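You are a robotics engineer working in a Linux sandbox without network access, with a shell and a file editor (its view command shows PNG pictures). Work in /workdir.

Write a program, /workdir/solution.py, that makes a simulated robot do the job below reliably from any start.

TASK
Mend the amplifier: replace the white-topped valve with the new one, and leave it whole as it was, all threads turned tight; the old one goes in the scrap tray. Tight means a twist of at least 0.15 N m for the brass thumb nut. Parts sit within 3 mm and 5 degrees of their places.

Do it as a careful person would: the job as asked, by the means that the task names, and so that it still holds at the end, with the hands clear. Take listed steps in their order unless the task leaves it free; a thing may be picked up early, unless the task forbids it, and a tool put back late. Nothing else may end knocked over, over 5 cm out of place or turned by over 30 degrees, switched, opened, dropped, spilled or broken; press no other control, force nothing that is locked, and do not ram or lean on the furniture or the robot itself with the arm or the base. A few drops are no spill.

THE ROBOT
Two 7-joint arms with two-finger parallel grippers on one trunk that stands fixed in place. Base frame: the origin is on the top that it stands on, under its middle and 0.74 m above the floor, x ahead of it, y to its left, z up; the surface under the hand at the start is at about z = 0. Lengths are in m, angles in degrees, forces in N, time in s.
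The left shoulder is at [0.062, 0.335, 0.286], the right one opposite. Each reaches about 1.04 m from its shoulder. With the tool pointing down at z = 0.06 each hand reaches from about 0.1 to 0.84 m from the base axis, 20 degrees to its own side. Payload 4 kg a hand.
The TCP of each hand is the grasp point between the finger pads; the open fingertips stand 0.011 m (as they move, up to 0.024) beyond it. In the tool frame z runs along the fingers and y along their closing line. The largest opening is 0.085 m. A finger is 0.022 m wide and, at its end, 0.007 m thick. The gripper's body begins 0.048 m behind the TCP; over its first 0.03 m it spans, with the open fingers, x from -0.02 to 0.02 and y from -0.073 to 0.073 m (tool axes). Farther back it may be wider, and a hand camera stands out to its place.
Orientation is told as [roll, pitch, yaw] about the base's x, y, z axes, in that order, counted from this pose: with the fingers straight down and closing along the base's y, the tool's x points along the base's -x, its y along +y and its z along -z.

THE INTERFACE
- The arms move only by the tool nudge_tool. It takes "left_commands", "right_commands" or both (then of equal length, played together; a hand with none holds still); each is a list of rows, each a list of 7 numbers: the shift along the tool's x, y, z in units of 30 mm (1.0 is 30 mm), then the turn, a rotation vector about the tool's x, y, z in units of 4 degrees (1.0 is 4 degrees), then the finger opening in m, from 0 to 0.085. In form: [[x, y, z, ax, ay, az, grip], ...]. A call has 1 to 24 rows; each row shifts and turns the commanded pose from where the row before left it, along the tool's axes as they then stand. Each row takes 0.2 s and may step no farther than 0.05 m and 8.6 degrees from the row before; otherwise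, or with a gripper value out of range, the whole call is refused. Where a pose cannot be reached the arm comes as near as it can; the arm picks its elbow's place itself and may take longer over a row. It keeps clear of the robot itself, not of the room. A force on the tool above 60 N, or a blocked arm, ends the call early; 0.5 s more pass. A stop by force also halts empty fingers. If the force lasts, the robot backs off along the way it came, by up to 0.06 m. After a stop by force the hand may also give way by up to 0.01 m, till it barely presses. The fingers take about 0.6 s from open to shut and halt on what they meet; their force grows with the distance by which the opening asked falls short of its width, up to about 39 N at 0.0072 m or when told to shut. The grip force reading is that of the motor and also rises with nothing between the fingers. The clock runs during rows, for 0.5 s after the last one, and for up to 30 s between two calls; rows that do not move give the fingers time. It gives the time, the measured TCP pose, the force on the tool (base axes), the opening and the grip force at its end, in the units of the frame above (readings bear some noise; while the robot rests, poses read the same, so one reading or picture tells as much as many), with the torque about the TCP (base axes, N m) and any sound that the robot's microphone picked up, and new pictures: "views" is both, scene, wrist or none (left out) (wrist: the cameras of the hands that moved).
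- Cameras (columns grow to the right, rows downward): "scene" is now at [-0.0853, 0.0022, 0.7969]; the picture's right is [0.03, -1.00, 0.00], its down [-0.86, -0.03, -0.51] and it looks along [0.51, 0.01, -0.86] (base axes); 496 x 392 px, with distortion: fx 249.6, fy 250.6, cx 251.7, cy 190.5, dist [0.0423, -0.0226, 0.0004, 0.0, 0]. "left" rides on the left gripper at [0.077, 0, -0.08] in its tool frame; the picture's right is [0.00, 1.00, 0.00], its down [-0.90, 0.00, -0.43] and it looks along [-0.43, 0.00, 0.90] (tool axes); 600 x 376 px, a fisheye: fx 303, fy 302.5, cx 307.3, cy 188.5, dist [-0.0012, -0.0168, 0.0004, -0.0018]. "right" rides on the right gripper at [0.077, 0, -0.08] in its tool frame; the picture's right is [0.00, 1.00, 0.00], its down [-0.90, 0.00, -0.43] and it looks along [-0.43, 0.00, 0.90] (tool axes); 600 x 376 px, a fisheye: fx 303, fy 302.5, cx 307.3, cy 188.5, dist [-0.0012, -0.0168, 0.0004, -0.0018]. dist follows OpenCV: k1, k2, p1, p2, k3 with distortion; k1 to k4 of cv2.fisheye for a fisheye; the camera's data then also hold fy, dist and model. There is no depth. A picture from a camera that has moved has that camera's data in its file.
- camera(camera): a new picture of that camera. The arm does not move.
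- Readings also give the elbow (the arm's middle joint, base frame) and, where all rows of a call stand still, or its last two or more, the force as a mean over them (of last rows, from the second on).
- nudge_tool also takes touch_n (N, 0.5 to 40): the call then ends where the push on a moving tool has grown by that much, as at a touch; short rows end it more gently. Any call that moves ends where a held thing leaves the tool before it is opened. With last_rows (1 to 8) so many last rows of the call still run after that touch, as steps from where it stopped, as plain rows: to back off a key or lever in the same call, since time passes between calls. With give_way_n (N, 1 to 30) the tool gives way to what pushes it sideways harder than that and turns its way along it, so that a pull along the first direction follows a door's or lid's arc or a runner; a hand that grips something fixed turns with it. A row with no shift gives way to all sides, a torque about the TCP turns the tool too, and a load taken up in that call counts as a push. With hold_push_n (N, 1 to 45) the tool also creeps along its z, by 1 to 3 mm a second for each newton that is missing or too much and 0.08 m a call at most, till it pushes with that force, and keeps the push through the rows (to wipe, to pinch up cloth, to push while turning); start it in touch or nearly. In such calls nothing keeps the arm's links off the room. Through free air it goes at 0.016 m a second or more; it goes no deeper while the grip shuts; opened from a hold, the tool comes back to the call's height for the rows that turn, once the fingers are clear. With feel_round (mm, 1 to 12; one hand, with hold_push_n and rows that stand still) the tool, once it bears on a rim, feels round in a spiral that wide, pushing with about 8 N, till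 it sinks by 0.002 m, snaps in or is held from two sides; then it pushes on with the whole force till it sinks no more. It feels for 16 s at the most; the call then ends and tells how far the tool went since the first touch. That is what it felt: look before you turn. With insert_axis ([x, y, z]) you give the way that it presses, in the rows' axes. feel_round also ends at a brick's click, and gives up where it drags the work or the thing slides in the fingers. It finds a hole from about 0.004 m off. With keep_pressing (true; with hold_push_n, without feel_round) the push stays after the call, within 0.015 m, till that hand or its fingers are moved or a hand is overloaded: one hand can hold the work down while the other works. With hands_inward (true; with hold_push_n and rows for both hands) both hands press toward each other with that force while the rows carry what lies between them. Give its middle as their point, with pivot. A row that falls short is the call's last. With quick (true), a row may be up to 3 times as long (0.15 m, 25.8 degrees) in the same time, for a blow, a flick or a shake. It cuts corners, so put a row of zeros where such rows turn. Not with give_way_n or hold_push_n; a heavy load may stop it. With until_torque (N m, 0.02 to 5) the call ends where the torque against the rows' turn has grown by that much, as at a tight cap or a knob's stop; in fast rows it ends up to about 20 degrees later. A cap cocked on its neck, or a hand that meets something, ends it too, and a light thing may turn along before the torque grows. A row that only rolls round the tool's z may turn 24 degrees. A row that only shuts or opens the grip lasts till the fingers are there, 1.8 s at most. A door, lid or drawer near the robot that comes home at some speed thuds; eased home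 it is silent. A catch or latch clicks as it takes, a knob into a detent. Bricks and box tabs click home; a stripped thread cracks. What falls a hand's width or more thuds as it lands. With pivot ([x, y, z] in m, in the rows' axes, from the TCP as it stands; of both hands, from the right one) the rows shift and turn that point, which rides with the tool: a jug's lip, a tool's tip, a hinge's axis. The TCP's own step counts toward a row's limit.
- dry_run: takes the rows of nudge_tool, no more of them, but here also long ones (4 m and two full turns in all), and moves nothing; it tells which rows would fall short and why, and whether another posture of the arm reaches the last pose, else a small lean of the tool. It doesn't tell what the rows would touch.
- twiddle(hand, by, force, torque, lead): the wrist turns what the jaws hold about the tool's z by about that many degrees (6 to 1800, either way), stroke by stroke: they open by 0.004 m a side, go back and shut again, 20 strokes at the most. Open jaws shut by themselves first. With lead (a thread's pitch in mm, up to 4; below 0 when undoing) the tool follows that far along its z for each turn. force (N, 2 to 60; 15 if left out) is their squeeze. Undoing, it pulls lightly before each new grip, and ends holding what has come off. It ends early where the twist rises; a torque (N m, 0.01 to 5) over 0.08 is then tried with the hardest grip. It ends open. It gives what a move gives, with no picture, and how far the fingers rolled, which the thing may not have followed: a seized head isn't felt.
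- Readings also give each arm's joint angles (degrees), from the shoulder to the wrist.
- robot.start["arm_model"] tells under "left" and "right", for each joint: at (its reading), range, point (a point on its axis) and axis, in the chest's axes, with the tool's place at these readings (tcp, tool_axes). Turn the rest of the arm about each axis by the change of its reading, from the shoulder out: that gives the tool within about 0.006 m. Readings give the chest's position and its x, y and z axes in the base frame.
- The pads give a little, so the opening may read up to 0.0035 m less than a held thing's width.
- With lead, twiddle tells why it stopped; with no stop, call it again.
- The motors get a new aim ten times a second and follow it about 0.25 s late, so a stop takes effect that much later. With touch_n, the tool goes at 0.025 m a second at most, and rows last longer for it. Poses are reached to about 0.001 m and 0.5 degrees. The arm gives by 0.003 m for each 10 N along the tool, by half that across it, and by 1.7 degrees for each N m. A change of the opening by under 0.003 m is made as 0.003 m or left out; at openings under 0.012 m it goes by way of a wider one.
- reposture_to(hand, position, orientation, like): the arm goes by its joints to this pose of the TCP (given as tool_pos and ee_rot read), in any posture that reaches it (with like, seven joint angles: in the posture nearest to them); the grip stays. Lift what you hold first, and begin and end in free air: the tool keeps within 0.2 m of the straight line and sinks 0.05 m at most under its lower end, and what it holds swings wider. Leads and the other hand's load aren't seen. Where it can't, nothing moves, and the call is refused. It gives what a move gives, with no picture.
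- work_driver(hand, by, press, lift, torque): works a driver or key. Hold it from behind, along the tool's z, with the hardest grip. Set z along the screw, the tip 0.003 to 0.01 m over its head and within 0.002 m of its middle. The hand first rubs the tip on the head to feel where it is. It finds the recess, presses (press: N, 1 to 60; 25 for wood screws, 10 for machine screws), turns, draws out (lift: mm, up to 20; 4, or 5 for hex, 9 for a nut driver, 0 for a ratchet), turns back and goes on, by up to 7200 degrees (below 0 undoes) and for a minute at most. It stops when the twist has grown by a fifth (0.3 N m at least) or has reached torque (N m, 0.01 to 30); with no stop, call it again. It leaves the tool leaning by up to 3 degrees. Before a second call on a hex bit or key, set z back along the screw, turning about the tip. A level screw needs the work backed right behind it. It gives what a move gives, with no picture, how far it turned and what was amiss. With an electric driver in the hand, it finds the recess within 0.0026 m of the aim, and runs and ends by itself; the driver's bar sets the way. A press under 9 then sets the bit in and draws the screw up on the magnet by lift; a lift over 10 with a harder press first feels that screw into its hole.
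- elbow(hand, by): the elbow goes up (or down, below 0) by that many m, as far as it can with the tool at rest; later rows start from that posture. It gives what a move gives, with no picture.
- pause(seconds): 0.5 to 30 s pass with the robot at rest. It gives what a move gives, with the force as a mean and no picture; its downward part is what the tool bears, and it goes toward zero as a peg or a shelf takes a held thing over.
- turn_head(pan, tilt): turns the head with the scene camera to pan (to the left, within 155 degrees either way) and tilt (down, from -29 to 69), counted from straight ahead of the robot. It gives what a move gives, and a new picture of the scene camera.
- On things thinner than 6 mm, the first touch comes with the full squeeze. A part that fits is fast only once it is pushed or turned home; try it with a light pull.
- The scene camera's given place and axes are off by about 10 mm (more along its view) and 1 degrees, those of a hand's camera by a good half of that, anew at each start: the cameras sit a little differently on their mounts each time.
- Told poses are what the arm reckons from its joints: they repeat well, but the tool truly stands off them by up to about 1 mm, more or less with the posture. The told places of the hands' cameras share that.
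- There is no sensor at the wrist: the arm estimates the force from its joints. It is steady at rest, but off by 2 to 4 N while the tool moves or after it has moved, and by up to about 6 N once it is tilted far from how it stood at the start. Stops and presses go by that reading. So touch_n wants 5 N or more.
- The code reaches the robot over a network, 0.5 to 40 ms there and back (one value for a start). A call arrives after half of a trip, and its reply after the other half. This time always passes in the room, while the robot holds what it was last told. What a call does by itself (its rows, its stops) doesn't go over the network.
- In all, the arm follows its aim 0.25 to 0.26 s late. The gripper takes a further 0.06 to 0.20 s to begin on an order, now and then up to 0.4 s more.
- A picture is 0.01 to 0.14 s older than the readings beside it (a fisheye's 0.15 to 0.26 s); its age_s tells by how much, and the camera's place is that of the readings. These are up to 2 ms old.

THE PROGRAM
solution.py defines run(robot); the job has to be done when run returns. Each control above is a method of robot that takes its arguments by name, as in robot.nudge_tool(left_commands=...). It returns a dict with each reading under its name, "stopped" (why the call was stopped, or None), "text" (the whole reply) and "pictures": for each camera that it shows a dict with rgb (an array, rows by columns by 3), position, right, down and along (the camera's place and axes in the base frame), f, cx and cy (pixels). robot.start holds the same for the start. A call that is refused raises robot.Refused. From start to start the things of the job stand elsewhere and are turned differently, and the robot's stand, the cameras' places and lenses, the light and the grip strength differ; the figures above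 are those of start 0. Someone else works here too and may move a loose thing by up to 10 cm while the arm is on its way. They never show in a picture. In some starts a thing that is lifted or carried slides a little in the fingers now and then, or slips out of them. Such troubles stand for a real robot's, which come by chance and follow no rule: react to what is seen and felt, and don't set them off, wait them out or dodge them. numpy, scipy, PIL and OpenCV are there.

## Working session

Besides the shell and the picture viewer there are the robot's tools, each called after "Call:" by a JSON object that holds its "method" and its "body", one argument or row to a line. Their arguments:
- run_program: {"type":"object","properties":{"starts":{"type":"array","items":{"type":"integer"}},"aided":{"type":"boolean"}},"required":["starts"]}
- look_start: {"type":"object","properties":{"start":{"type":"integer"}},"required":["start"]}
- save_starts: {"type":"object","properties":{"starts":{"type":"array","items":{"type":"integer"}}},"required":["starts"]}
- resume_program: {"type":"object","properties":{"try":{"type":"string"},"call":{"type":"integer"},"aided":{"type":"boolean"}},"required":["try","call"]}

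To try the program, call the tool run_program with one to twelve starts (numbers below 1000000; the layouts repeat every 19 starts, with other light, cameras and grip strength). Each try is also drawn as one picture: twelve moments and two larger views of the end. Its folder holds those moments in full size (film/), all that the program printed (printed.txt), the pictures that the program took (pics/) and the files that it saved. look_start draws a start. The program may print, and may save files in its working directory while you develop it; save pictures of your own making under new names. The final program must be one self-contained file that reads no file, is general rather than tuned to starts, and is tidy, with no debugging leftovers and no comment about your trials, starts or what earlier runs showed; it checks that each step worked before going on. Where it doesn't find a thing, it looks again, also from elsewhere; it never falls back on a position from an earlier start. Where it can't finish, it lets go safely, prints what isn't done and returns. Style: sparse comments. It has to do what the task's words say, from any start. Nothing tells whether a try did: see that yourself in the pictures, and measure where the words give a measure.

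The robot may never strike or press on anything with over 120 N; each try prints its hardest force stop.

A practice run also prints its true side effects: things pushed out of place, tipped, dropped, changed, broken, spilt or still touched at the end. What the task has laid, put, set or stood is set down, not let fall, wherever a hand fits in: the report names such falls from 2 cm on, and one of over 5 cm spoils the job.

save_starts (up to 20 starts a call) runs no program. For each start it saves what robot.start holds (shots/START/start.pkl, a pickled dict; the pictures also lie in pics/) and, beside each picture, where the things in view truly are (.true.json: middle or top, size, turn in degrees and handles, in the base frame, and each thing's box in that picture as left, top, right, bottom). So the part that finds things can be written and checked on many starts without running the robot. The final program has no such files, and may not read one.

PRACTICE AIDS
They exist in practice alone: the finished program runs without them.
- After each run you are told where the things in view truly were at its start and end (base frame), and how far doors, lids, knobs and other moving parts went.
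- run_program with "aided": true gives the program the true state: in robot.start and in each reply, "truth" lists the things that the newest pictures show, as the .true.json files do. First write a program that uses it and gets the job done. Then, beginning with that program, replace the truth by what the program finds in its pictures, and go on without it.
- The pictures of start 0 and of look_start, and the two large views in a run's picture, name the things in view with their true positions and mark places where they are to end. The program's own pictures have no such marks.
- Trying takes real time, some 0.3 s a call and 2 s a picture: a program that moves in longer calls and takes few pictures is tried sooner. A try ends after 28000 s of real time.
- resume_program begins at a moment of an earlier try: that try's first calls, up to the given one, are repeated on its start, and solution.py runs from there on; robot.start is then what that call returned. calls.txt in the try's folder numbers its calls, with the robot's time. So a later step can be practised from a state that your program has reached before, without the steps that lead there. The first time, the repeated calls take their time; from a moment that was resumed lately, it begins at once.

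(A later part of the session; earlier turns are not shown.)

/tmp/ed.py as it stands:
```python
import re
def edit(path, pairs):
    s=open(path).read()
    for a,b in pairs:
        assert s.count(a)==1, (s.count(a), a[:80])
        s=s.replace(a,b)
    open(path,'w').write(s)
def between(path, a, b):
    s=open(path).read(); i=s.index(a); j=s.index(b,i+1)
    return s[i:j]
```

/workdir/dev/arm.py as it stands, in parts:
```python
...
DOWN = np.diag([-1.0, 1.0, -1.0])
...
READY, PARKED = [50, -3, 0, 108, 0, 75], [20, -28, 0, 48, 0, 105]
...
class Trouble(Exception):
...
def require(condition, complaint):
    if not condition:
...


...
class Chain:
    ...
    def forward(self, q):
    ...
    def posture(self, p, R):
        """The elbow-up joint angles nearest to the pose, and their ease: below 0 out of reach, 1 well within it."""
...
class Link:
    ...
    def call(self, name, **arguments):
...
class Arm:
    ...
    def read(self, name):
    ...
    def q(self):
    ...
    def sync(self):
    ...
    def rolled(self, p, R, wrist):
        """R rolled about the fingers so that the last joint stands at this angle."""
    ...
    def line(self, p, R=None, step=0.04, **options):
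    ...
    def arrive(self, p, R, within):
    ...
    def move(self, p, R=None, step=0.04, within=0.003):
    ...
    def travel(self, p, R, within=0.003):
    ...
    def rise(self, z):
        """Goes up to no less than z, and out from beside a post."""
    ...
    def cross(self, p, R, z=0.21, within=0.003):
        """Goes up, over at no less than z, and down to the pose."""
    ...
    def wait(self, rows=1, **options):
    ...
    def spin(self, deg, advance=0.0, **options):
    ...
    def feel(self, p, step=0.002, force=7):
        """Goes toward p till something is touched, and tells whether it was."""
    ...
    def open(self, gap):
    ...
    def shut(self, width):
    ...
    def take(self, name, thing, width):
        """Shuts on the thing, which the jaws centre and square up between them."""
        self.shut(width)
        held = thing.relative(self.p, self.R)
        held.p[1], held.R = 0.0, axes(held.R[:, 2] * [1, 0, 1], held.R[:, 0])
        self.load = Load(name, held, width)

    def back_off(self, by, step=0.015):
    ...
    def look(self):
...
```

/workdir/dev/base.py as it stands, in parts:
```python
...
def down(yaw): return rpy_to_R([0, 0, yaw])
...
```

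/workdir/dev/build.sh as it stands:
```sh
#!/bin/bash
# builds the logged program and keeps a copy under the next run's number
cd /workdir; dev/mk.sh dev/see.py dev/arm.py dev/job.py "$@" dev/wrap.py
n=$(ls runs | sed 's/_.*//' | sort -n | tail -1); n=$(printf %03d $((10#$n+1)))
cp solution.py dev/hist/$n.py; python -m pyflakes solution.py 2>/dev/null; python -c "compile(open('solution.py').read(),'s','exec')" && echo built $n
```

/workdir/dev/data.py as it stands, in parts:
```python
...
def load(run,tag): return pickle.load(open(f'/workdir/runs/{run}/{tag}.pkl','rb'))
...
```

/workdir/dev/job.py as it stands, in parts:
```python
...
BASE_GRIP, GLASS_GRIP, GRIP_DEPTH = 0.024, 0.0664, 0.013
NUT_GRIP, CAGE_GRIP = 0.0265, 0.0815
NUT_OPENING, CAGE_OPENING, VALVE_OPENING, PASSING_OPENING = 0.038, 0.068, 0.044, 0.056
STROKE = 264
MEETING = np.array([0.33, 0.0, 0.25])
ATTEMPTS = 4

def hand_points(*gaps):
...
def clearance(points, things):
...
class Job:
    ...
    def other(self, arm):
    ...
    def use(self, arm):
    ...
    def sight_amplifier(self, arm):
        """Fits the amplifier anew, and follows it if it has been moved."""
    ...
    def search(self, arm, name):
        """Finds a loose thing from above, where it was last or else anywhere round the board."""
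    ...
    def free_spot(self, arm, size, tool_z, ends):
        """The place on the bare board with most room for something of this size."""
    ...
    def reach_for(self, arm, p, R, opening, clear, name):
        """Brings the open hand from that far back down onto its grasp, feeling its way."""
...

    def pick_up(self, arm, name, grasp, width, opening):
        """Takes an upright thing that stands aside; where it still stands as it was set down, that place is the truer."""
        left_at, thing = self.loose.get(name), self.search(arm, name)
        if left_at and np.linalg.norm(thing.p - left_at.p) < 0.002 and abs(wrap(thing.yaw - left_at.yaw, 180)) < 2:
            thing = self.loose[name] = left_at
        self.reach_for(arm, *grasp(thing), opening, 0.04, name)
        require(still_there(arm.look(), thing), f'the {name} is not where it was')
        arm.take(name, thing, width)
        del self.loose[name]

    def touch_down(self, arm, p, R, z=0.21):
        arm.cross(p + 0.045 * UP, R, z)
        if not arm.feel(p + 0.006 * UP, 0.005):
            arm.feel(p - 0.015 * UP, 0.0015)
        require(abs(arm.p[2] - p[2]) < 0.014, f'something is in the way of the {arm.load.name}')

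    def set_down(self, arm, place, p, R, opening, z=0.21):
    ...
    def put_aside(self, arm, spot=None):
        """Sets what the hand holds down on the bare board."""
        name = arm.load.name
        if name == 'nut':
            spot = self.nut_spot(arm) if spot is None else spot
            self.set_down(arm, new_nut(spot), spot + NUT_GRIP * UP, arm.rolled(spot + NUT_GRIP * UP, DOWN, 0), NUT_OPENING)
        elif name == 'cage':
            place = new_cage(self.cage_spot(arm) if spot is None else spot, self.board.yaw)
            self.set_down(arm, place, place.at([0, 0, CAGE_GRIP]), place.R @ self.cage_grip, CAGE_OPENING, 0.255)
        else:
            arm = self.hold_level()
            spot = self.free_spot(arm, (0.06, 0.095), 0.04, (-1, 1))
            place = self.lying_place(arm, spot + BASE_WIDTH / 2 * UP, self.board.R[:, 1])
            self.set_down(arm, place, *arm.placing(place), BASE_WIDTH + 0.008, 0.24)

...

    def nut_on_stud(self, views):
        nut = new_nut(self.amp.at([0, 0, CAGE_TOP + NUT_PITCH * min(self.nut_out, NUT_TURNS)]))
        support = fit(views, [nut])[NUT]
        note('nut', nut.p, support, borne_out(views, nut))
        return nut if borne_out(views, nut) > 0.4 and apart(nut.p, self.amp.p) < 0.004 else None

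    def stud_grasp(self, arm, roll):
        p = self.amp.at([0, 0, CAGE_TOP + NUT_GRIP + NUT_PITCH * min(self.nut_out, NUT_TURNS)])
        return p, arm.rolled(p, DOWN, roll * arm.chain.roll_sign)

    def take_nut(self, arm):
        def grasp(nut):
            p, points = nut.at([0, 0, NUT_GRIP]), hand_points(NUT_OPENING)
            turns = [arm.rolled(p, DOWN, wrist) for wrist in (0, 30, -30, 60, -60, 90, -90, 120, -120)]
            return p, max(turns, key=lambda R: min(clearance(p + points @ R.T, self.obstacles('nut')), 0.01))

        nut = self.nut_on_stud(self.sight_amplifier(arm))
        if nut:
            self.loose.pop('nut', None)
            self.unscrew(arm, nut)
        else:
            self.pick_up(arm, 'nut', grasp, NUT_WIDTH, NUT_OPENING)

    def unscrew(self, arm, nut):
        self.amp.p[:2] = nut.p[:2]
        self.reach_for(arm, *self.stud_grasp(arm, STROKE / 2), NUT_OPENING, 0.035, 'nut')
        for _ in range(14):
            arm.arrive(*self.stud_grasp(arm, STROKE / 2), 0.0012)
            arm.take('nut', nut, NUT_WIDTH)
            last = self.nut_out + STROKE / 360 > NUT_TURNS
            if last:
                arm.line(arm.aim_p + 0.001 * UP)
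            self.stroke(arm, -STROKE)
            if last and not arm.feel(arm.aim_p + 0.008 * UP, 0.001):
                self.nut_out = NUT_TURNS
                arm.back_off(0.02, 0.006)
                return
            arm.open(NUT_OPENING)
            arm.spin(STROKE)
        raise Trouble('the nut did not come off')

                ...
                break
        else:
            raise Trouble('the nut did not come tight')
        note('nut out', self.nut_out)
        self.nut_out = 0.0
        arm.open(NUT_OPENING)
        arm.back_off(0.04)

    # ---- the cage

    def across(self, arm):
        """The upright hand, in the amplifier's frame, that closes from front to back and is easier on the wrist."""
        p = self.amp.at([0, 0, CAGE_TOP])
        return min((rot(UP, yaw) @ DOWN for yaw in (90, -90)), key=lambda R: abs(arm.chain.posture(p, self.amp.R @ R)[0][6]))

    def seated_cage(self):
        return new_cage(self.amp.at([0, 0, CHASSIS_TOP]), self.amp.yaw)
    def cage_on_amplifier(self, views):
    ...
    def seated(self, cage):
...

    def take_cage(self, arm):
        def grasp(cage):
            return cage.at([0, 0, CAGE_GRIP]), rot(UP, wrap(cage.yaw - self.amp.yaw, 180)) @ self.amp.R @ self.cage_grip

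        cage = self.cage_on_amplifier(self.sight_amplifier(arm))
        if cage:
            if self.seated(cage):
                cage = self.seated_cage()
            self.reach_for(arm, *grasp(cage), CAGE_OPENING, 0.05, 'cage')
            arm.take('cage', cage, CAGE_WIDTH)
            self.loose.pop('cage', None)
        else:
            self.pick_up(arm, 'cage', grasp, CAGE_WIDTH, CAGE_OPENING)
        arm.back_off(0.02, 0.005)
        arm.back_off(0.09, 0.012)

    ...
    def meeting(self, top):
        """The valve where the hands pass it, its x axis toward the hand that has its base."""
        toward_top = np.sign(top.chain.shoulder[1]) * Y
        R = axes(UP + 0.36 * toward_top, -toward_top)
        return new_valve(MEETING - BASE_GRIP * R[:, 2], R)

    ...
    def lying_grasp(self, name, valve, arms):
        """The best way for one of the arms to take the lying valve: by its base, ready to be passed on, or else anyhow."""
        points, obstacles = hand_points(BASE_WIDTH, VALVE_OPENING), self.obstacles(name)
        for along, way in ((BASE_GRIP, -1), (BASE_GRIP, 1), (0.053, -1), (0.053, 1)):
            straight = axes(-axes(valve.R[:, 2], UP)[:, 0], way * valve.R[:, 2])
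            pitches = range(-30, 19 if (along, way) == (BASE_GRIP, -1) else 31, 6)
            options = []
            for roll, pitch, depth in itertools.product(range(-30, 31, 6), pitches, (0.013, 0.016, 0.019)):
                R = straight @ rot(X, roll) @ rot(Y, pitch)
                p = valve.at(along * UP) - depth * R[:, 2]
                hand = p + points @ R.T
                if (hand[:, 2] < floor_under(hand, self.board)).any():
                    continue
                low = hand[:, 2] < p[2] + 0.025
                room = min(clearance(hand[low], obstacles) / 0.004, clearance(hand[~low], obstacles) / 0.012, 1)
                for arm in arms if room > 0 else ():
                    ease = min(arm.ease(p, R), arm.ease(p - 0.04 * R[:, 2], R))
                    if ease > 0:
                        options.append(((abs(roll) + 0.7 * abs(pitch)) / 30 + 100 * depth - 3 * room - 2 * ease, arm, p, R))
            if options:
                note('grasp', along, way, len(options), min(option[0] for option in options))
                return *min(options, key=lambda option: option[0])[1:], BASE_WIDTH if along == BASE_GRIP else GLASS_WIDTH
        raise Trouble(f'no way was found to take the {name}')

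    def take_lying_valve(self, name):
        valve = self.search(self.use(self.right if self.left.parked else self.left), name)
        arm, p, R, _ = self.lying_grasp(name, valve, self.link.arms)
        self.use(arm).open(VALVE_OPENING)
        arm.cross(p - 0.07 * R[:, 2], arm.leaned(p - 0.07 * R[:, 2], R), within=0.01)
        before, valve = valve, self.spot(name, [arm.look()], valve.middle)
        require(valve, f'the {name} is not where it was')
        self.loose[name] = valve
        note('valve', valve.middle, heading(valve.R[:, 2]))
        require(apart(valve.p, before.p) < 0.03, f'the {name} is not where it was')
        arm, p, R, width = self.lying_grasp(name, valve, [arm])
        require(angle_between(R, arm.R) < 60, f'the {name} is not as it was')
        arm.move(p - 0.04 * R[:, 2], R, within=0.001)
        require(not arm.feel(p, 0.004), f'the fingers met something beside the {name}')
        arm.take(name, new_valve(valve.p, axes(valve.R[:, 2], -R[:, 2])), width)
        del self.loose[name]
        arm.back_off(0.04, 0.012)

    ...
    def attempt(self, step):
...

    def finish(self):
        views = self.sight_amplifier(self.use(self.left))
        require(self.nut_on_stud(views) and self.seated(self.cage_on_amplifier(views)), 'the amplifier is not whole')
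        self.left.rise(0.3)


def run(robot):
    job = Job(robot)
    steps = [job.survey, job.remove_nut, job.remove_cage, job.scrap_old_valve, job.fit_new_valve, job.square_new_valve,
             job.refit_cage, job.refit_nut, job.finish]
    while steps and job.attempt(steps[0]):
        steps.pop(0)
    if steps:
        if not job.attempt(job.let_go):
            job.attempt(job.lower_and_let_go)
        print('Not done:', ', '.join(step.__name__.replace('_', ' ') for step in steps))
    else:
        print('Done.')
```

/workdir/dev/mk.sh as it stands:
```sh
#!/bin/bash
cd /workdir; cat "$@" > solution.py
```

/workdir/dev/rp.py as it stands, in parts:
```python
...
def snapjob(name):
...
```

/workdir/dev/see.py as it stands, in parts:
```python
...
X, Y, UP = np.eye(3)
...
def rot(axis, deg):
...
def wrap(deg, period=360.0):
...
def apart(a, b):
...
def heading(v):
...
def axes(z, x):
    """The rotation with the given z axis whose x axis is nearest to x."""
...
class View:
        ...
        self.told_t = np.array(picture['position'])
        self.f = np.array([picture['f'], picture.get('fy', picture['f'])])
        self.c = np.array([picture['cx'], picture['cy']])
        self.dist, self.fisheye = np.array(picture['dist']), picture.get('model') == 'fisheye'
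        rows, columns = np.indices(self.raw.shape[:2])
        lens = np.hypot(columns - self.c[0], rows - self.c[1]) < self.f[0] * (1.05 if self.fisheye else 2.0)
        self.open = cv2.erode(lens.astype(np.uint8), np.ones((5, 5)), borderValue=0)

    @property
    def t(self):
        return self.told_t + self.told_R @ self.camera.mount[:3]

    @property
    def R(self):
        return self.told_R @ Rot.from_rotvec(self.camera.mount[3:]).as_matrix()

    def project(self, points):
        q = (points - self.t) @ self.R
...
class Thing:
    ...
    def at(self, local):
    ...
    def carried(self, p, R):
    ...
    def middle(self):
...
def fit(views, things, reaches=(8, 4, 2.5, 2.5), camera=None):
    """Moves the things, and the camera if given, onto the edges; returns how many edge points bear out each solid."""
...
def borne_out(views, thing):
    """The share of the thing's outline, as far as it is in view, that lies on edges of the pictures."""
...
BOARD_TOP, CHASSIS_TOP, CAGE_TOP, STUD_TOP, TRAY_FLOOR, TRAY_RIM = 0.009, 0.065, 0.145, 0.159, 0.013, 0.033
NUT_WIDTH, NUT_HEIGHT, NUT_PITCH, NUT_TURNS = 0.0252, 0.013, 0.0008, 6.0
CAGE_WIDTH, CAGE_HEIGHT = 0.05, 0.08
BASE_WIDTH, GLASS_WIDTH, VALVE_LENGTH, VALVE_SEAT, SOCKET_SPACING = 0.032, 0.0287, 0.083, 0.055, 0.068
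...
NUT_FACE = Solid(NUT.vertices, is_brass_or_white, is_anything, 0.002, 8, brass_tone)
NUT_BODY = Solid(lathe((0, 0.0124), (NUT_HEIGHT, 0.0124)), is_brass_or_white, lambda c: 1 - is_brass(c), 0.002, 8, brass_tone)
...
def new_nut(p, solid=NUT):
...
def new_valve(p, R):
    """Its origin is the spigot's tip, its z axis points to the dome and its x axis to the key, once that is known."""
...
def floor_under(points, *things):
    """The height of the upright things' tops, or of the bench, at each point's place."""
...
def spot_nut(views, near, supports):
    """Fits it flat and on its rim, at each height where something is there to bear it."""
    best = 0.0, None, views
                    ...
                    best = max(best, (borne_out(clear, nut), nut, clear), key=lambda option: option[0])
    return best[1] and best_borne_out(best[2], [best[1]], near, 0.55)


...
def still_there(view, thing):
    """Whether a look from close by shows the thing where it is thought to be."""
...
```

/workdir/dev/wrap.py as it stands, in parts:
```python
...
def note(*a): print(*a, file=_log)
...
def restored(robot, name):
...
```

```bash
cd /workdir; cat > dev/t26.py <<'EOF'
exec(open('/workdir/dev/rp.py').read())
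j=snapjob('026_start105_105')
for a in j.link.arms:
    p,R,pts,_=a.chain.forward(np.r_[READY,0]); print(a.side,p,R[:,2],pts[3])
    way=-np.sign(a.chain.shoulder[1])*Y
    for M in ([0.36,0,0.26],[0.36,0,0.3],[0.4,0,0.28],[0.33,0,0.26]):
      for x in (UP+X,UP-X):
        R=axes(way,x)
        print(M,x,[ (np.round(q),round(e,2)) for q,e in (a.chain.posture(np.array(M)-d*way,R) for d in (0.02,0.07,0.14))])
EOF
python dev/t26.py
```

```text
left [0.2398 0.1134 0.3151] [-0. -0. -1.] [0.0498 0.3504 0.706 ]
[0.36, 0, 0.26] [1. 0. 1.] [(array([  1.,  47.,   0., 134., -91.,  90., 136.]), np.float64(0.91)), (array([ -8.,  47.,   0., 134., -82.,  90., 135.]), np.float64(0.93)), (array([-21.,  47.,   0., 131., -69.,  91., 132.]), 1)]
[0.36, 0, 0.26] [-1.  0.  1.] [(array([   1.,   47.,    0.,  134.,  -91.,   90., -134.]), np.float64(0.97)), (array([  -8.,   47.,    0.,  134.,  -82.,   90., -135.]), np.float64(0.96)), (array([ -21.,   47.,    0.,  131.,  -69.,   91., -138.]), np.float64(0.87))]
[0.36, 0, 0.3] [1. 0. 1.] [(array([  1.,  39.,   0., 134., -91.,  90., 129.]), 1), (array([ -8.,  39.,   0., 134., -82.,  91., 128.]), 1), (array([-21.,  40.,   0., 131., -69.,  93., 126.]), 1)]
[0.36, 0, 0.3] [-1.  0.  1.] [(array([   1.,   39.,    0.,  134.,  -91.,   90., -141.]), np.float64(0.76)), (array([  -8.,   39.,    0.,  134.,  -82.,   91., -142.]), np.float64(0.75)), (array([ -21.,   40.,    0.,  131.,  -70.,   93., -144.]), np.float64(0.68))]
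[0.4, 0, 0.28] [1. 0. 1.] [(array([  1.,  44.,   0., 127., -91.,  90., 126.]), 1), (array([ -7.,  44.,   0., 127., -83.,  91., 125.]), 1), (array([-19.,  44.,   0., 124., -72.,  94., 124.]), 1)]
[0.4, 0, 0.28] [-1.  0.  1.] [(array([   1.,   44.,    0.,  127.,  -91.,   90., -144.]), np.float64(0.68)), (array([  -7.,   44.,    0.,  127.,  -83.,   91., -145.]), np.float64(0.67)), (array([ -19.,   44.,    0.,  124.,  -72.,   94., -146.]), np.float64(0.62))]
[0.33, 0, 0.26] [1. 0. 1.] [(array([  1.,  47.,   0., 140., -91.,  90., 142.]), np.float64(0.3)), (array([ -9.,  47.,   0., 139., -81.,  89., 141.]), np.float64(0.38)), (array([-23.,  47.,   0., 136., -67.,  89., 137.]), np.float64(0.87))]
[0.33, 0, 0.26] [-1.  0.  1.] [(array([   1.,   47.,    0.,  140.,  -91.,   90., -128.]), np.float64(0.3)), (array([  -9.,   47.,    0.,  139.,  -81.,   89., -129.]), np.float64(0.38)), (array([ -23.,   47.,    0.,  136.,  -67.,   89., -133.]), np.float64(0.87))]
right [ 0.2399 -0.1133  0.3152] [ 0.0001  0.0001 -1.    ] [ 0.0498 -0.3503  0.706 ]
[0.36, 0, 0.26] [1. 0. 1.] [(array([  1.,  47.,   0., 135., -91.,  90., 136.]), np.float64(0.9)), (array([ -8.,  47.,   0., 134., -82.,  90., 136.]), np.float64(0.92)), (array([-21.,  47.,   0., 131., -69.,  91., 133.]), 1)]
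[0.36, 0, 0.26] [-1.  0.  1.] [(array([   1.,   47.,    0.,  135.,  -91.,   90., -134.]), np.float64(0.98)), (array([  -8.,   47.,    0.,  134.,  -82.,   90., -134.]), np.float64(0.96)), (array([ -21.,   47.,    0.,  131.,  -69.,   91., -137.]), np.float64(0.88))]
[0.36, 0, 0.3] [1. 0. 1.] [(array([  1.,  39.,   0., 135., -91.,  90., 129.]), np.float64(0.98)), (array([ -8.,  39.,   0., 134., -82.,  91., 128.]), 1), (array([-21.,  40.,   0., 131., -69.,  93., 126.]), 1)]
[0.36, 0, 0.3] [-1.  0.  1.] [(array([   1.,   39.,    0.,  135.,  -91.,   90., -141.]), np.float64(0.77)), (array([  -8.,   39.,    0.,  134.,  -82.,   91., -142.]), np.float64(0.75)), (array([ -21.,   40.,    0.,  131.,  -69.,   93., -144.]), np.float64(0.69))]
[0.4, 0, 0.28] [1. 0. 1.] [(array([  1.,  44.,   0., 127., -91.,  90., 126.]), 1), (array([ -7.,  44.,   0., 127., -83.,  91., 126.]), 1), (array([-19.,  44.,   0., 124., -72.,  94., 124.]), 1)]
[0.4, 0, 0.28] [-1.  0.  1.] [(array([   1.,   44.,    0.,  127.,  -91.,   90., -144.]), np.float64(0.69)), (array([  -7.,   44.,    0.,  127.,  -83.,   91., -144.]), np.float64(0.68)), (array([ -19.,   44.,    0.,  124.,  -72.,   94., -146.]), np.float64(0.62))]
[0.33, 0, 0.26] [1. 0. 1.] [(array([  1.,  47.,   0., 140., -91.,  90., 142.]), np.float64(0.25)), (array([ -9.,  47.,   0., 139., -81.,  89., 141.]), np.float64(0.34)), (array([-23.,  47.,   0., 136., -67.,  89., 137.]), np.float64(0.83))]
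[0.33, 0, 0.26] [-1.  0.  1.] [(array([   1.,   47.,    0.,  140.,  -91.,   90., -128.]), np.float64(0.25)), (array([  -9.,   47.,    0.,  139.,  -81.,   89., -129.]), np.float64(0.34)), (array([ -23.,   47.,    0.,  136.,  -67.,   89., -133.]), np.float64(0.83))]
```

```bash
cd /workdir; cat > /tmp/e3.py <<'EOF'
exec(open('/tmp/ed.py').read())
J='/workdir/dev/job.py'
edit('/workdir/dev/see.py',[("[best[1]], near, 0.55)","[best[1]], near, 0.5)")])
edit('/workdir/dev/arm.py',[
('''        held.p[1], held.R = 0.0, axes(held.R[:, 2] * [1, 0, 1], held.R[:, 0])
''','''        middle = held.middle * [1, 0, 1]
        if abs(held.R[1, 2]) < 0.7:
            held.R = axes(held.R[:, 2] * [1, 0, 1], held.R[:, 0])
        held.p += middle - held.middle
''')])
edit(J,[
("MEETING = np.array([0.33, 0.0, 0.25])\nATTEMPTS = 4","VALVE_MEETING, NUT_MEETING = np.array([0.33, 0.0, 0.25]), np.array([0.37, 0.0, 0.28])\nATTEMPTS = 6"),
("new_valve(MEETING -","new_valve(VALVE_MEETING -"),
(between(J,"    def pick_up(","    def touch_down"),'''    def best_pose(self, arms, options, gaps, name):
        """The arm and the (cost, p, R) that are cheapest once tight room and a strained posture count too, or None."""
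        points, obstacles = hand_points(*gaps), self.obstacles(name)
        least, best = np.inf, None
        for cost, p, R in sorted(options, key=lambda option: option[0]):
            hand = p + points @ R.T
            if cost >= least or (hand[:, 2] < floor_under(hand, self.board)).any():
                continue
            low = hand[:, 2] < p[2] + 0.025
            room = min(clearance(hand[low], obstacles) / 0.004, clearance(hand[~low], obstacles) / 0.012, 1)
            for arm in arms if room > 0 else ():
                ease = min(arm.ease(p, R), arm.ease(p - 0.04 * R[:, 2], R))
                total = cost + 3 * (1 - room) + 2 * (1 - ease) + 0.3 * arm.parked
                if ease > 0 and total < least:
                    least, best = total, (arm, p, R)
        note('best pose', name, least, best and (best[0].side, best[1], best[2][:, 2], heading(best[2][:, 0])))
        return best

    def find(self, name):
        """Searches for the thing; if it still stands as it was set down, that place is truer than the pictures."""
        left_at, thing = self.loose.get(name), self.search(self.scout(), name)
        if left_at and np.linalg.norm(thing.p - left_at.p) < 0.002 and abs(wrap(thing.yaw - left_at.yaw, 180)) < 2:
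            self.loose[name] = left_at
        return self.loose[name]

    def pick_up(self, name, arm, p, R, width, opening):
        self.reach_for(self.use(arm), p, R, opening, 0.04, name)
        require(still_there(arm.look(), self.loose[name]), f'the {name} is not where it was')
        arm.take(name, self.loose[name], width)
        del self.loose[name]

'''),
('''    @property
    def holder(self):''','''    def scout(self):
        return self.use(self.right if self.left.parked and not self.right.parked else self.left)

    @property
    def holder(self):'''),
('''            self.set_down(arm, new_nut(spot), spot + NUT_GRIP * UP, arm.rolled(spot + NUT_GRIP * UP, DOWN, 0), NUT_OPENING)
''','''            self.set_down(arm, new_nut(spot), *self.nut_release(arm, spot), arm.load.width + NUT_OPENING - NUT_WIDTH)
'''),
(between(J,"    def nut_on_stud(","    # ---- the cage"),'''    def nut_on_stud(self, views):
        nut = new_nut(self.amp.at([0, 0, CAGE_TOP + NUT_PITCH * self.nut_out]))
        nut.free = [0, 1, 2]
        fit(views, [nut])
        note('nut', nut.p, borne_out(views, nut), borne_out(views, new_nut(nut.p, NUT_FACE)))
        return nut if borne_out(views, new_nut(nut.p, NUT_FACE)) > 0.45 and apart(nut.p, self.amp.p) < 0.004 else None

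    def stud_grasp(self, arm, roll):
        p = self.amp.at([0, 0, CAGE_TOP + NUT_GRIP + NUT_PITCH * self.nut_out])
        return p, arm.rolled(p, DOWN, roll * arm.chain.roll_sign)

    def nut_grasp(self, nut):
        """By its rim and from straight above where there is room, else aslant or, if it is on edge, by its faces."""
        axis, flat = heading(nut.R[:, 2]), nut.R[2, 2] > 0.7
        for width, yaws in (NUT_WIDTH, range(0, 360, 15) if flat else (0, 180)), (NUT_HEIGHT, () if flat else (90, 270)):
            options = []
            for yaw, pitch, shift, depth in itertools.product(yaws, range(-36, 37, 12), (0, -0.006, 0.006), (0.02, 0.023)):
                R = rot(UP, axis + yaw) @ DOWN @ rot(Y, pitch)
                wrist = self.left.chain.posture(nut.middle + 0.02 * UP, R)[0][6]
                cost = abs(pitch) / 15 + 100 * abs(shift) + 200 * (depth - 0.02) + abs(wrist) / 300
                options.append((cost, nut.middle + R @ [shift, 0, -depth], R))
            gaps = width, width + NUT_OPENING - NUT_WIDTH
            grasp = self.best_pose(self.link.arms, options, gaps, 'nut')
            if grasp:
                return *grasp, *gaps
        return None

    def nut_release(self, arm, spot):
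        """The hand's pose that lays the nut on the spot as flat as the grip allows."""
        options = []
        for wrist, pitch in itertools.product(range(-120, 121, 30), range(-48, 49, 6)):
            R = arm.rolled(spot + NUT_GRIP * UP, DOWN, wrist) @ rot(Y, pitch)
            nut = arm.load.thing.carried(np.zeros(3), R)
            cost = np.degrees(np.arccos(min(abs(nut.R[2, 2]), 1))) / 10 + abs(pitch) / 100 + abs(wrist) / 300
            options.append((cost, spot - np.r_[nut.middle[:2], nut.at(NUT_BODY.vertices)[:, 2].min()], R))
        release = self.best_pose([arm], options, (arm.load.width, NUT_OPENING), 'nut')
        require(release, 'no way was found to set the nut down')
        return release[1:]

    def nut_spot(self, arm):
        return self.free_spot(arm, (0.05, 0.05), 0.035, (-1, 1))

    def take_nut(self):
        """Unscrews it, or picks it up where it lies, for which the cage may have to come off."""
        nut = self.nut_on_stud(self.sight_amplifier(self.use(self.left)))
        if nut:
            self.loose.pop('nut', None)
            return self.unscrew(self.left, nut)
        grasp = self.nut_grasp(self.find('nut'))
        if grasp is None and 'cage' not in self.loose:
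            require(all(map(self.attempt, (self.remove_cage, self.remove_nut, self.refit_cage))), 'the nut is shut in')
            grasp = self.nut_grasp(self.find('nut'))
        require(grasp, 'no way was found to take the nut')
        self.pick_up('nut', *grasp)

    def unscrew(self, arm, nut):
        self.amp.p[:2] = nut.p[:2]
        self.reach_for(arm, *self.stud_grasp(arm, STROKE / 2), NUT_OPENING, 0.035, 'nut')
        for _ in range(14):
            arm.arrive(*self.stud_grasp(arm, STROKE / 2), 0.0012)
            arm.take('nut', new_nut(arm.p - NUT_GRIP * UP), NUT_WIDTH)
            self.nut_out = min(self.nut_out + STROKE / 360, NUT_TURNS)
            if self.nut_out == NUT_TURNS:
                arm.line(arm.aim_p + 0.001 * UP)
            arm.spin(-STROKE, -NUT_PITCH * STROKE / 360)
            if self.nut_out == NUT_TURNS and self.lifts_off(arm):
                return
            arm.open(NUT_OPENING)
            arm.spin(STROKE)
        raise Trouble('the nut did not come off')

    def lifts_off(self, arm):
        """Pulls lightly at the nut, and takes it off the stud unless the thread holds it."""
        if arm.feel(arm.aim_p + 0.008 * UP, 0.001):
            return False
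        arm.back_off(0.02, 0.006)
        return True

    def remove_nut(self):
        arm = self.use(self.holder or self.left)
        spot = self.nut_spot(arm)
        if not arm.load:
            self.take_nut()
        self.put_aside(self.holder, spot if arm.load else None)

    def turn_over(self, giver):
        """Passes the nut to the other hand, which takes it from the opposite side."""
        taker, way = self.other(giver), -np.sign(giver.chain.shoulder[1]) * Y
        giver.cross(NUT_MEETING - 0.02 * way, axes(way, UP + X), 0.28, within=0.001)
        nut = giver.carried
        self.reach_for(taker, nut.middle + 0.02 * way, axes(-way, UP - X), NUT_OPENING, 0.06, 'nut')
        taker.take('nut', nut, NUT_WIDTH)
        giver.open(NUT_OPENING)
        giver.back_off(0.07)

    def start_nut(self, arm):
        """Tells whether the thread has taken the nut, which it does with only one of its faces down."""
        self.nut_out = NUT_TURNS
        self.sight_amplifier(arm)
        p, R = self.stud_grasp(arm, -STROKE / 2)
        arm.travel(p + 0.035 * UP, R)
        arm.move(p + 0.018 * UP, R, step=0.01, within=0.0006)
        arm.feel(p - 0.005 * UP, 0.0015, 6)
        if arm.p[2] > p[2] + 0.007:
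            arm.wait(2, hold_push_n=6, feel_round=4)
        require(arm.p[2] < p[2] + 0.007, 'the nut does not go onto the stud')
        arm.spin(STROKE, hold_push_n=4)
        if self.lifts_off(arm):
            return False
        self.nut_out -= STROKE / 360
        arm.open(NUT_OPENING)
        return True

    def tighten(self, arm):
        rose = False
        for _ in range(12):
            arm.spin(-arm.q[6] * arm.chain.roll_sign)
            arm.arrive(*self.stud_grasp(arm, 0), 0.0012)
            reply = self.link.call('twiddle', hand=arm.side, by=540, force=30, torque=TIGHT, lead=1000 * NUT_PITCH)
            arm.sync()
            arm.grip, rolled = arm.gap, abs(reply['fingers rolled'])
            self.nut_out = max(self.nut_out - rolled / 360, 0)
            rose, before = 'rose' in (reply['stopped'] or ''), rose
            if rose and before and rolled < 45:
                break
        else:
            raise Trouble('the nut did not come tight')
        note('nut out', self.nut_out)
        self.nut_out = 0.0
        arm.shut(NUT_WIDTH)
        arm.spin(20)
        arm.open(NUT_OPENING)
        arm.back_off(0.04)
        nut = self.nut_on_stud(self.sight_amplifier(arm))
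        require(nut and nut.p[2] < CAGE_TOP + 0.0025, 'the nut is not down on the cage')

    def refit_nut(self):
        require('cage' not in self.loose, 'the cage is not on the amplifier')
        for _ in range(6):
            if self.holder:
                self.put_aside(self.use(self.holder))
            self.take_nut()
            arm = self.holder
            if abs(arm.load.thing.R[2, 2]) > 0.999 and apart(arm.load.thing.p, np.zeros(3)) < 0.002:
                if self.start_nut(arm):
                    return self.tighten(arm)
                self.turn_over(arm)
        raise Trouble('the thread does not take the nut')

'''),
("STROKE = 264\n","STROKE, TIGHT = 264, 0.23\n"),
(between(J,"    def take_cage(","        arm.back_off(0.02, 0.005)"),'''    def cage_grasp(self, cage):
        return cage.at([0, 0, CAGE_GRIP]), rot(UP, wrap(cage.yaw - self.amp.yaw, 180)) @ self.amp.R @ self.cage_grip

    def take_cage(self, arm):
        cage = self.cage_on_amplifier(self.sight_amplifier(arm))
        if cage:
            if self.seated(cage):
                cage = self.seated_cage()
            self.reach_for(arm, *self.cage_grasp(cage), CAGE_OPENING, 0.05, 'cage')
            arm.take('cage', cage, CAGE_WIDTH)
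            self.loose.pop('cage', None)
        else:
            self.pick_up('cage', arm, *self.cage_grasp(self.find('cage')), CAGE_WIDTH, CAGE_OPENING)
'''),
(between(J,"        points, obstacles = hand_points(BASE_WIDTH, VALVE_OPENING)","        raise Trouble(f'no way was found to take the {name}')"),'''        for along, way in ((BASE_GRIP, -1), (BASE_GRIP, 1), (0.053, -1), (0.053, 1)):
            straight = axes(-axes(valve.R[:, 2], UP)[:, 0], way * valve.R[:, 2])
            pitches = range(-30, 19 if (along, way) == (BASE_GRIP, -1) else 31, 6)
            options = []
            for roll, pitch, depth in itertools.product(range(-30, 31, 6), pitches, (0.013, 0.016, 0.019)):
                R = straight @ rot(X, roll) @ rot(Y, pitch)
                options.append(((abs(roll) + 0.7 * abs(pitch)) / 30 + 100 * depth, valve.at(along * UP) - depth * R[:, 2], R))
            grasp = self.best_pose(arms, options, (BASE_WIDTH, VALVE_OPENING), name)
            if grasp:
                return *grasp, BASE_WIDTH if along == BASE_GRIP else GLASS_WIDTH
'''),
(between(J,"    def finish(self):","def run(robot)"),'''    def withdraw(self):
        for arm in self.link.arms:
            arm.rise(0.3)


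'''),
("job.refit_nut, job.finish]","job.refit_nut, job.withdraw]"),
])
s=open(J).read(); print(s.count("self.use(self.right if self.left.parked else self.left)"))
open(J,'w').write(s.replace("self.use(self.right if self.left.parked else self.left)","self.scout()"))
EOF
python /tmp/e3.py; grep -n "scout\|obstacles" dev/job.py
```

```text
3
57:    def scout(self):
74:    def obstacles(self, but=None):
157:        views = [view.without(self.obstacles(name)) for view in views]
216:        points, obstacles = hand_points(*gaps), self.obstacles(name)
223:            room = min(clearance(hand[low], obstacles) / 0.004, clearance(hand[~low], obstacles) / 0.012, 1)
234:        left_at, thing = self.loose.get(name), self.search(self.scout(), name)
260:        points, obstacles = hand_points(VALVE_OPENING), self.obstacles('tray')
264:            return min(arm.ease(p, R), clearance(p + points @ R.T, obstacles) / 0.01)
588:        valve = self.search(self.scout(), name)
639:            arm = self.scout()
712:        arm = self.scout()
```

```bash
cd /workdir; grep -h '^found nut\|^found cage' runs/02[3-6]_*/log.txt | python -c "
import sys,re,numpy as np
for l in sys.stdin:
    n=[float(x) for x in re.findall(r'-?\d+\.?\d*(?:e-?\d+)?',l)]
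    if len(n)>=9: print(l.split()[1], np.round(1000*(np.array(n[:3])-n[5:8]),1), round(n[3]-n[8],1))
" | sort | column -c 200
```

```text
bash: column: command not found
```

```bash
cd /workdir; grep -h '^found nut\|^found cage' runs/02[3-6]_*/log.txt | python -c "
import sys,re,numpy as np
for l in sys.stdin:
    n=[float(x) for x in re.findall(r'-?\d+\.?\d*(?:e-?\d+)?',l)]
    if len(n)>=9: print(l.split()[1], np.round(1000*(np.array(n[:2])-n[5:7]),1), round(n[3]-n[8],1),end=' | ')
"
```

```text
cage [-0.2  0.2] -0.6 | nut [0.1 0.2] 0.0 | cage [-0.2  0.8] 0.1 | nut [-0.1  0.8] 0.0 | cage [ 0.6 -0.2] -0.2 | nut [ 0.3 -0.6] 0.0 | cage [0.3 0. ] -0.4 | nut [0.2 0.7] 0.0 | cage [-0.4 -0.3] -0.7 | nut [-21.2 -23.2] 0.0 | cage [ 0.1 -0.2] 0.1 | nut [ 0.2 -0.4] 0.0 | cage [ 0.2 -0.7] -0.0 | nut [ 0.3 -0.1] 0.0 | nut [51. 33.] 0.0 | nut [-7.2 -0.2] -0.1 | cage [0.4 0.6] -0.2 | nut [0.  0.4] 0.0 | nut [ 15.4 -60.6] 0.0 | cage [-0.4 -0.2] -0.2 | nut [-0.5 -0.5] 0.0 | cage [0.7 0.2] 0.4 | nut [0.5 0. ] 0.0 | nut [-5.1 -5.5] 0.0 | cage [-0.4  0.3] -0.1 | cage [-61.6  -1.2] 0.9 | nut [ 0.6 -0.8] 0.0 | cage [0.4 1.1] -0.3 | cage [-53.4   9.8] -4.1 | nut [0.4 0.2] 0.0 | cage [0.5 0.3] -0.6 | nut [ 0.7 -0.4] 0.0 | cage [-0.8  0.6] -0.0 | nut [-1.6  0.3] 0.0 | cage [-0.2  0. ] -0.3 | cage [ 0.1 -0.2] -0.4 | nut [-0.3 -0.1] 0.0 | nut [ 0.1 -4.4] 1.7 | cage [-0.5  0.4] 0.3 | nut [-0.5  0.2] 0.0 | cage [0.1 1.3] 0.4 | nut [0.5 0.2] 0.0 | cage [0.5 1.4] 0.1 | nut [-0.2 -0.3] 0.0 | 
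```

```bash
cd /workdir; cat > /tmp/e4.py <<'EOF'
exec(open('/tmp/ed.py').read())
J='/workdir/dev/job.py'
edit(J,[
(between(J,"    def find(","    def pick_up("),''),
("        grasp = self.nut_grasp(self.find('nut'))\n        if","        grasp = self.nut_grasp(self.search(self.left, 'nut'))\n        if"),
("            grasp = self.nut_grasp(self.find('nut'))\n","            grasp = self.nut_grasp(self.search(self.left, 'nut'))\n"),
("""            self.pick_up('cage', arm, *self.cage_grasp(self.find('cage')), CAGE_WIDTH, CAGE_OPENING)
""","""            left_at, cage = self.loose.get('cage'), self.search(arm, 'cage')
            # While it stands as it was set down, that place is truer than the pictures.
            if left_at and np.linalg.norm(cage.p - left_at.p) < 0.002 and abs(wrap(cage.yaw - left_at.yaw, 180)) < 2:
                cage = self.loose['cage'] = left_at
            self.pick_up('cage', arm, *self.cage_grasp(cage), CAGE_WIDTH, CAGE_OPENING)
"""),
("200 * (depth - 0.02)","500 * (depth - NUT_DEPTH)"),
("(0, -0.006, 0.006), (0.02, 0.023))","(0, -0.006, 0.006), (NUT_DEPTH, 0.023))"),
("nut.middle + 0.02 * UP, R)[0][6]","nut.middle + NUT_DEPTH * UP, R)[0][6]"),
("NUT_MEETING - 0.02 * way","NUT_MEETING - NUT_DEPTH * way"),
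("nut.middle + 0.02 * way","nut.middle + NUT_DEPTH * way"),
("NUT_GRIP, CAGE_GRIP = 0.0265, 0.0815","NUT_DEPTH, NUT_GRIP, CAGE_GRIP = 0.02, 0.0265, 0.0815"),
("""            if abs(arm.load.thing.R[2, 2]) > 0.999 and apart(arm.load.thing.p, np.zeros(3)) < 0.002:
""","""            if np.linalg.norm(arm.load.thing.p - NUT_GRIP * UP) < 0.002:
"""),
])
EOF
python /tmp/e4.py
cat > dev/e18.py <<'EOF'

def experiment(robot):
    job = restored(robot, '026_start105_105'); job.left.load = None; job.left.grip = 0.044; job.nut_out = 6.0
    job.loose['nut'] = new_nut(job.amp.at([0, 0, 0.17]))
    print(job.attempt(job.refit_nut), job.attempt(job.withdraw))
EOF
dev/build.sh dev/e18.py
```

```text
built 049
```

Call:
{"method": "resume_program", "body": {
  "try": "036_start105",
  "call": 124,
  "aided": true
}}

```text
start 105: the program ran to its end; ended at 664 s after 128 calls; force stops 0; side effects: none; picture: runs/049_start105/film.png
truly, at the start (base frame, m): black valve cage middle [0.271, 0.04, 0.105], turned -90.0 degrees; valve middle [0.271, 0.074, 0.097], turned -90.0 degrees; valve middle [0.173, -0.228, 0.024], turned 177.0 degrees; brass thumb nut middle [0.271, 0.04, 0.152], turned -90.0 degrees; white-topped valve middle [0.271, 0.006, 0.097], turned -90.0 degrees; scrap tray top [0.235, 0.245, 0.013], turned -90.0 degrees; valve amplifier middle [0.299, 0.04, 0.084], turned -90.0 degrees; amplifier leaflet middle [0.549, -0.001, 0.133], turned -87.0 degrees; scrap tray middle [0.235, 0.245, 0.021], turned -90.0 degrees; blue parts board middle [0.295, 0.04, 0.013], turned -90.0 degrees
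truly, at the end (base frame, m): black valve cage middle [0.271, 0.04, 0.105], turned -90.0 degrees; valve middle [0.271, 0.074, 0.097], turned -90.0 degrees; valve middle [0.173, -0.228, 0.024], turned 178.0 degrees; brass thumb nut middle [0.271, 0.04, 0.151], turned 75.0 degrees; white-topped valve middle [0.271, 0.006, 0.097], turned -90.0 degrees; scrap tray top [0.235, 0.245, 0.013], turned -90.0 degrees; valve amplifier middle [0.299, 0.04, 0.084], turned -90.0 degrees; blue parts board middle [0.295, 0.04, 0.013], turned -90.0 degrees; amplifier leaflet middle [0.549, -0.001, 0.133], turned -87.0 degrees; scrap tray middle [0.235, 0.245, 0.021], turned -90.0 degrees
True True
```

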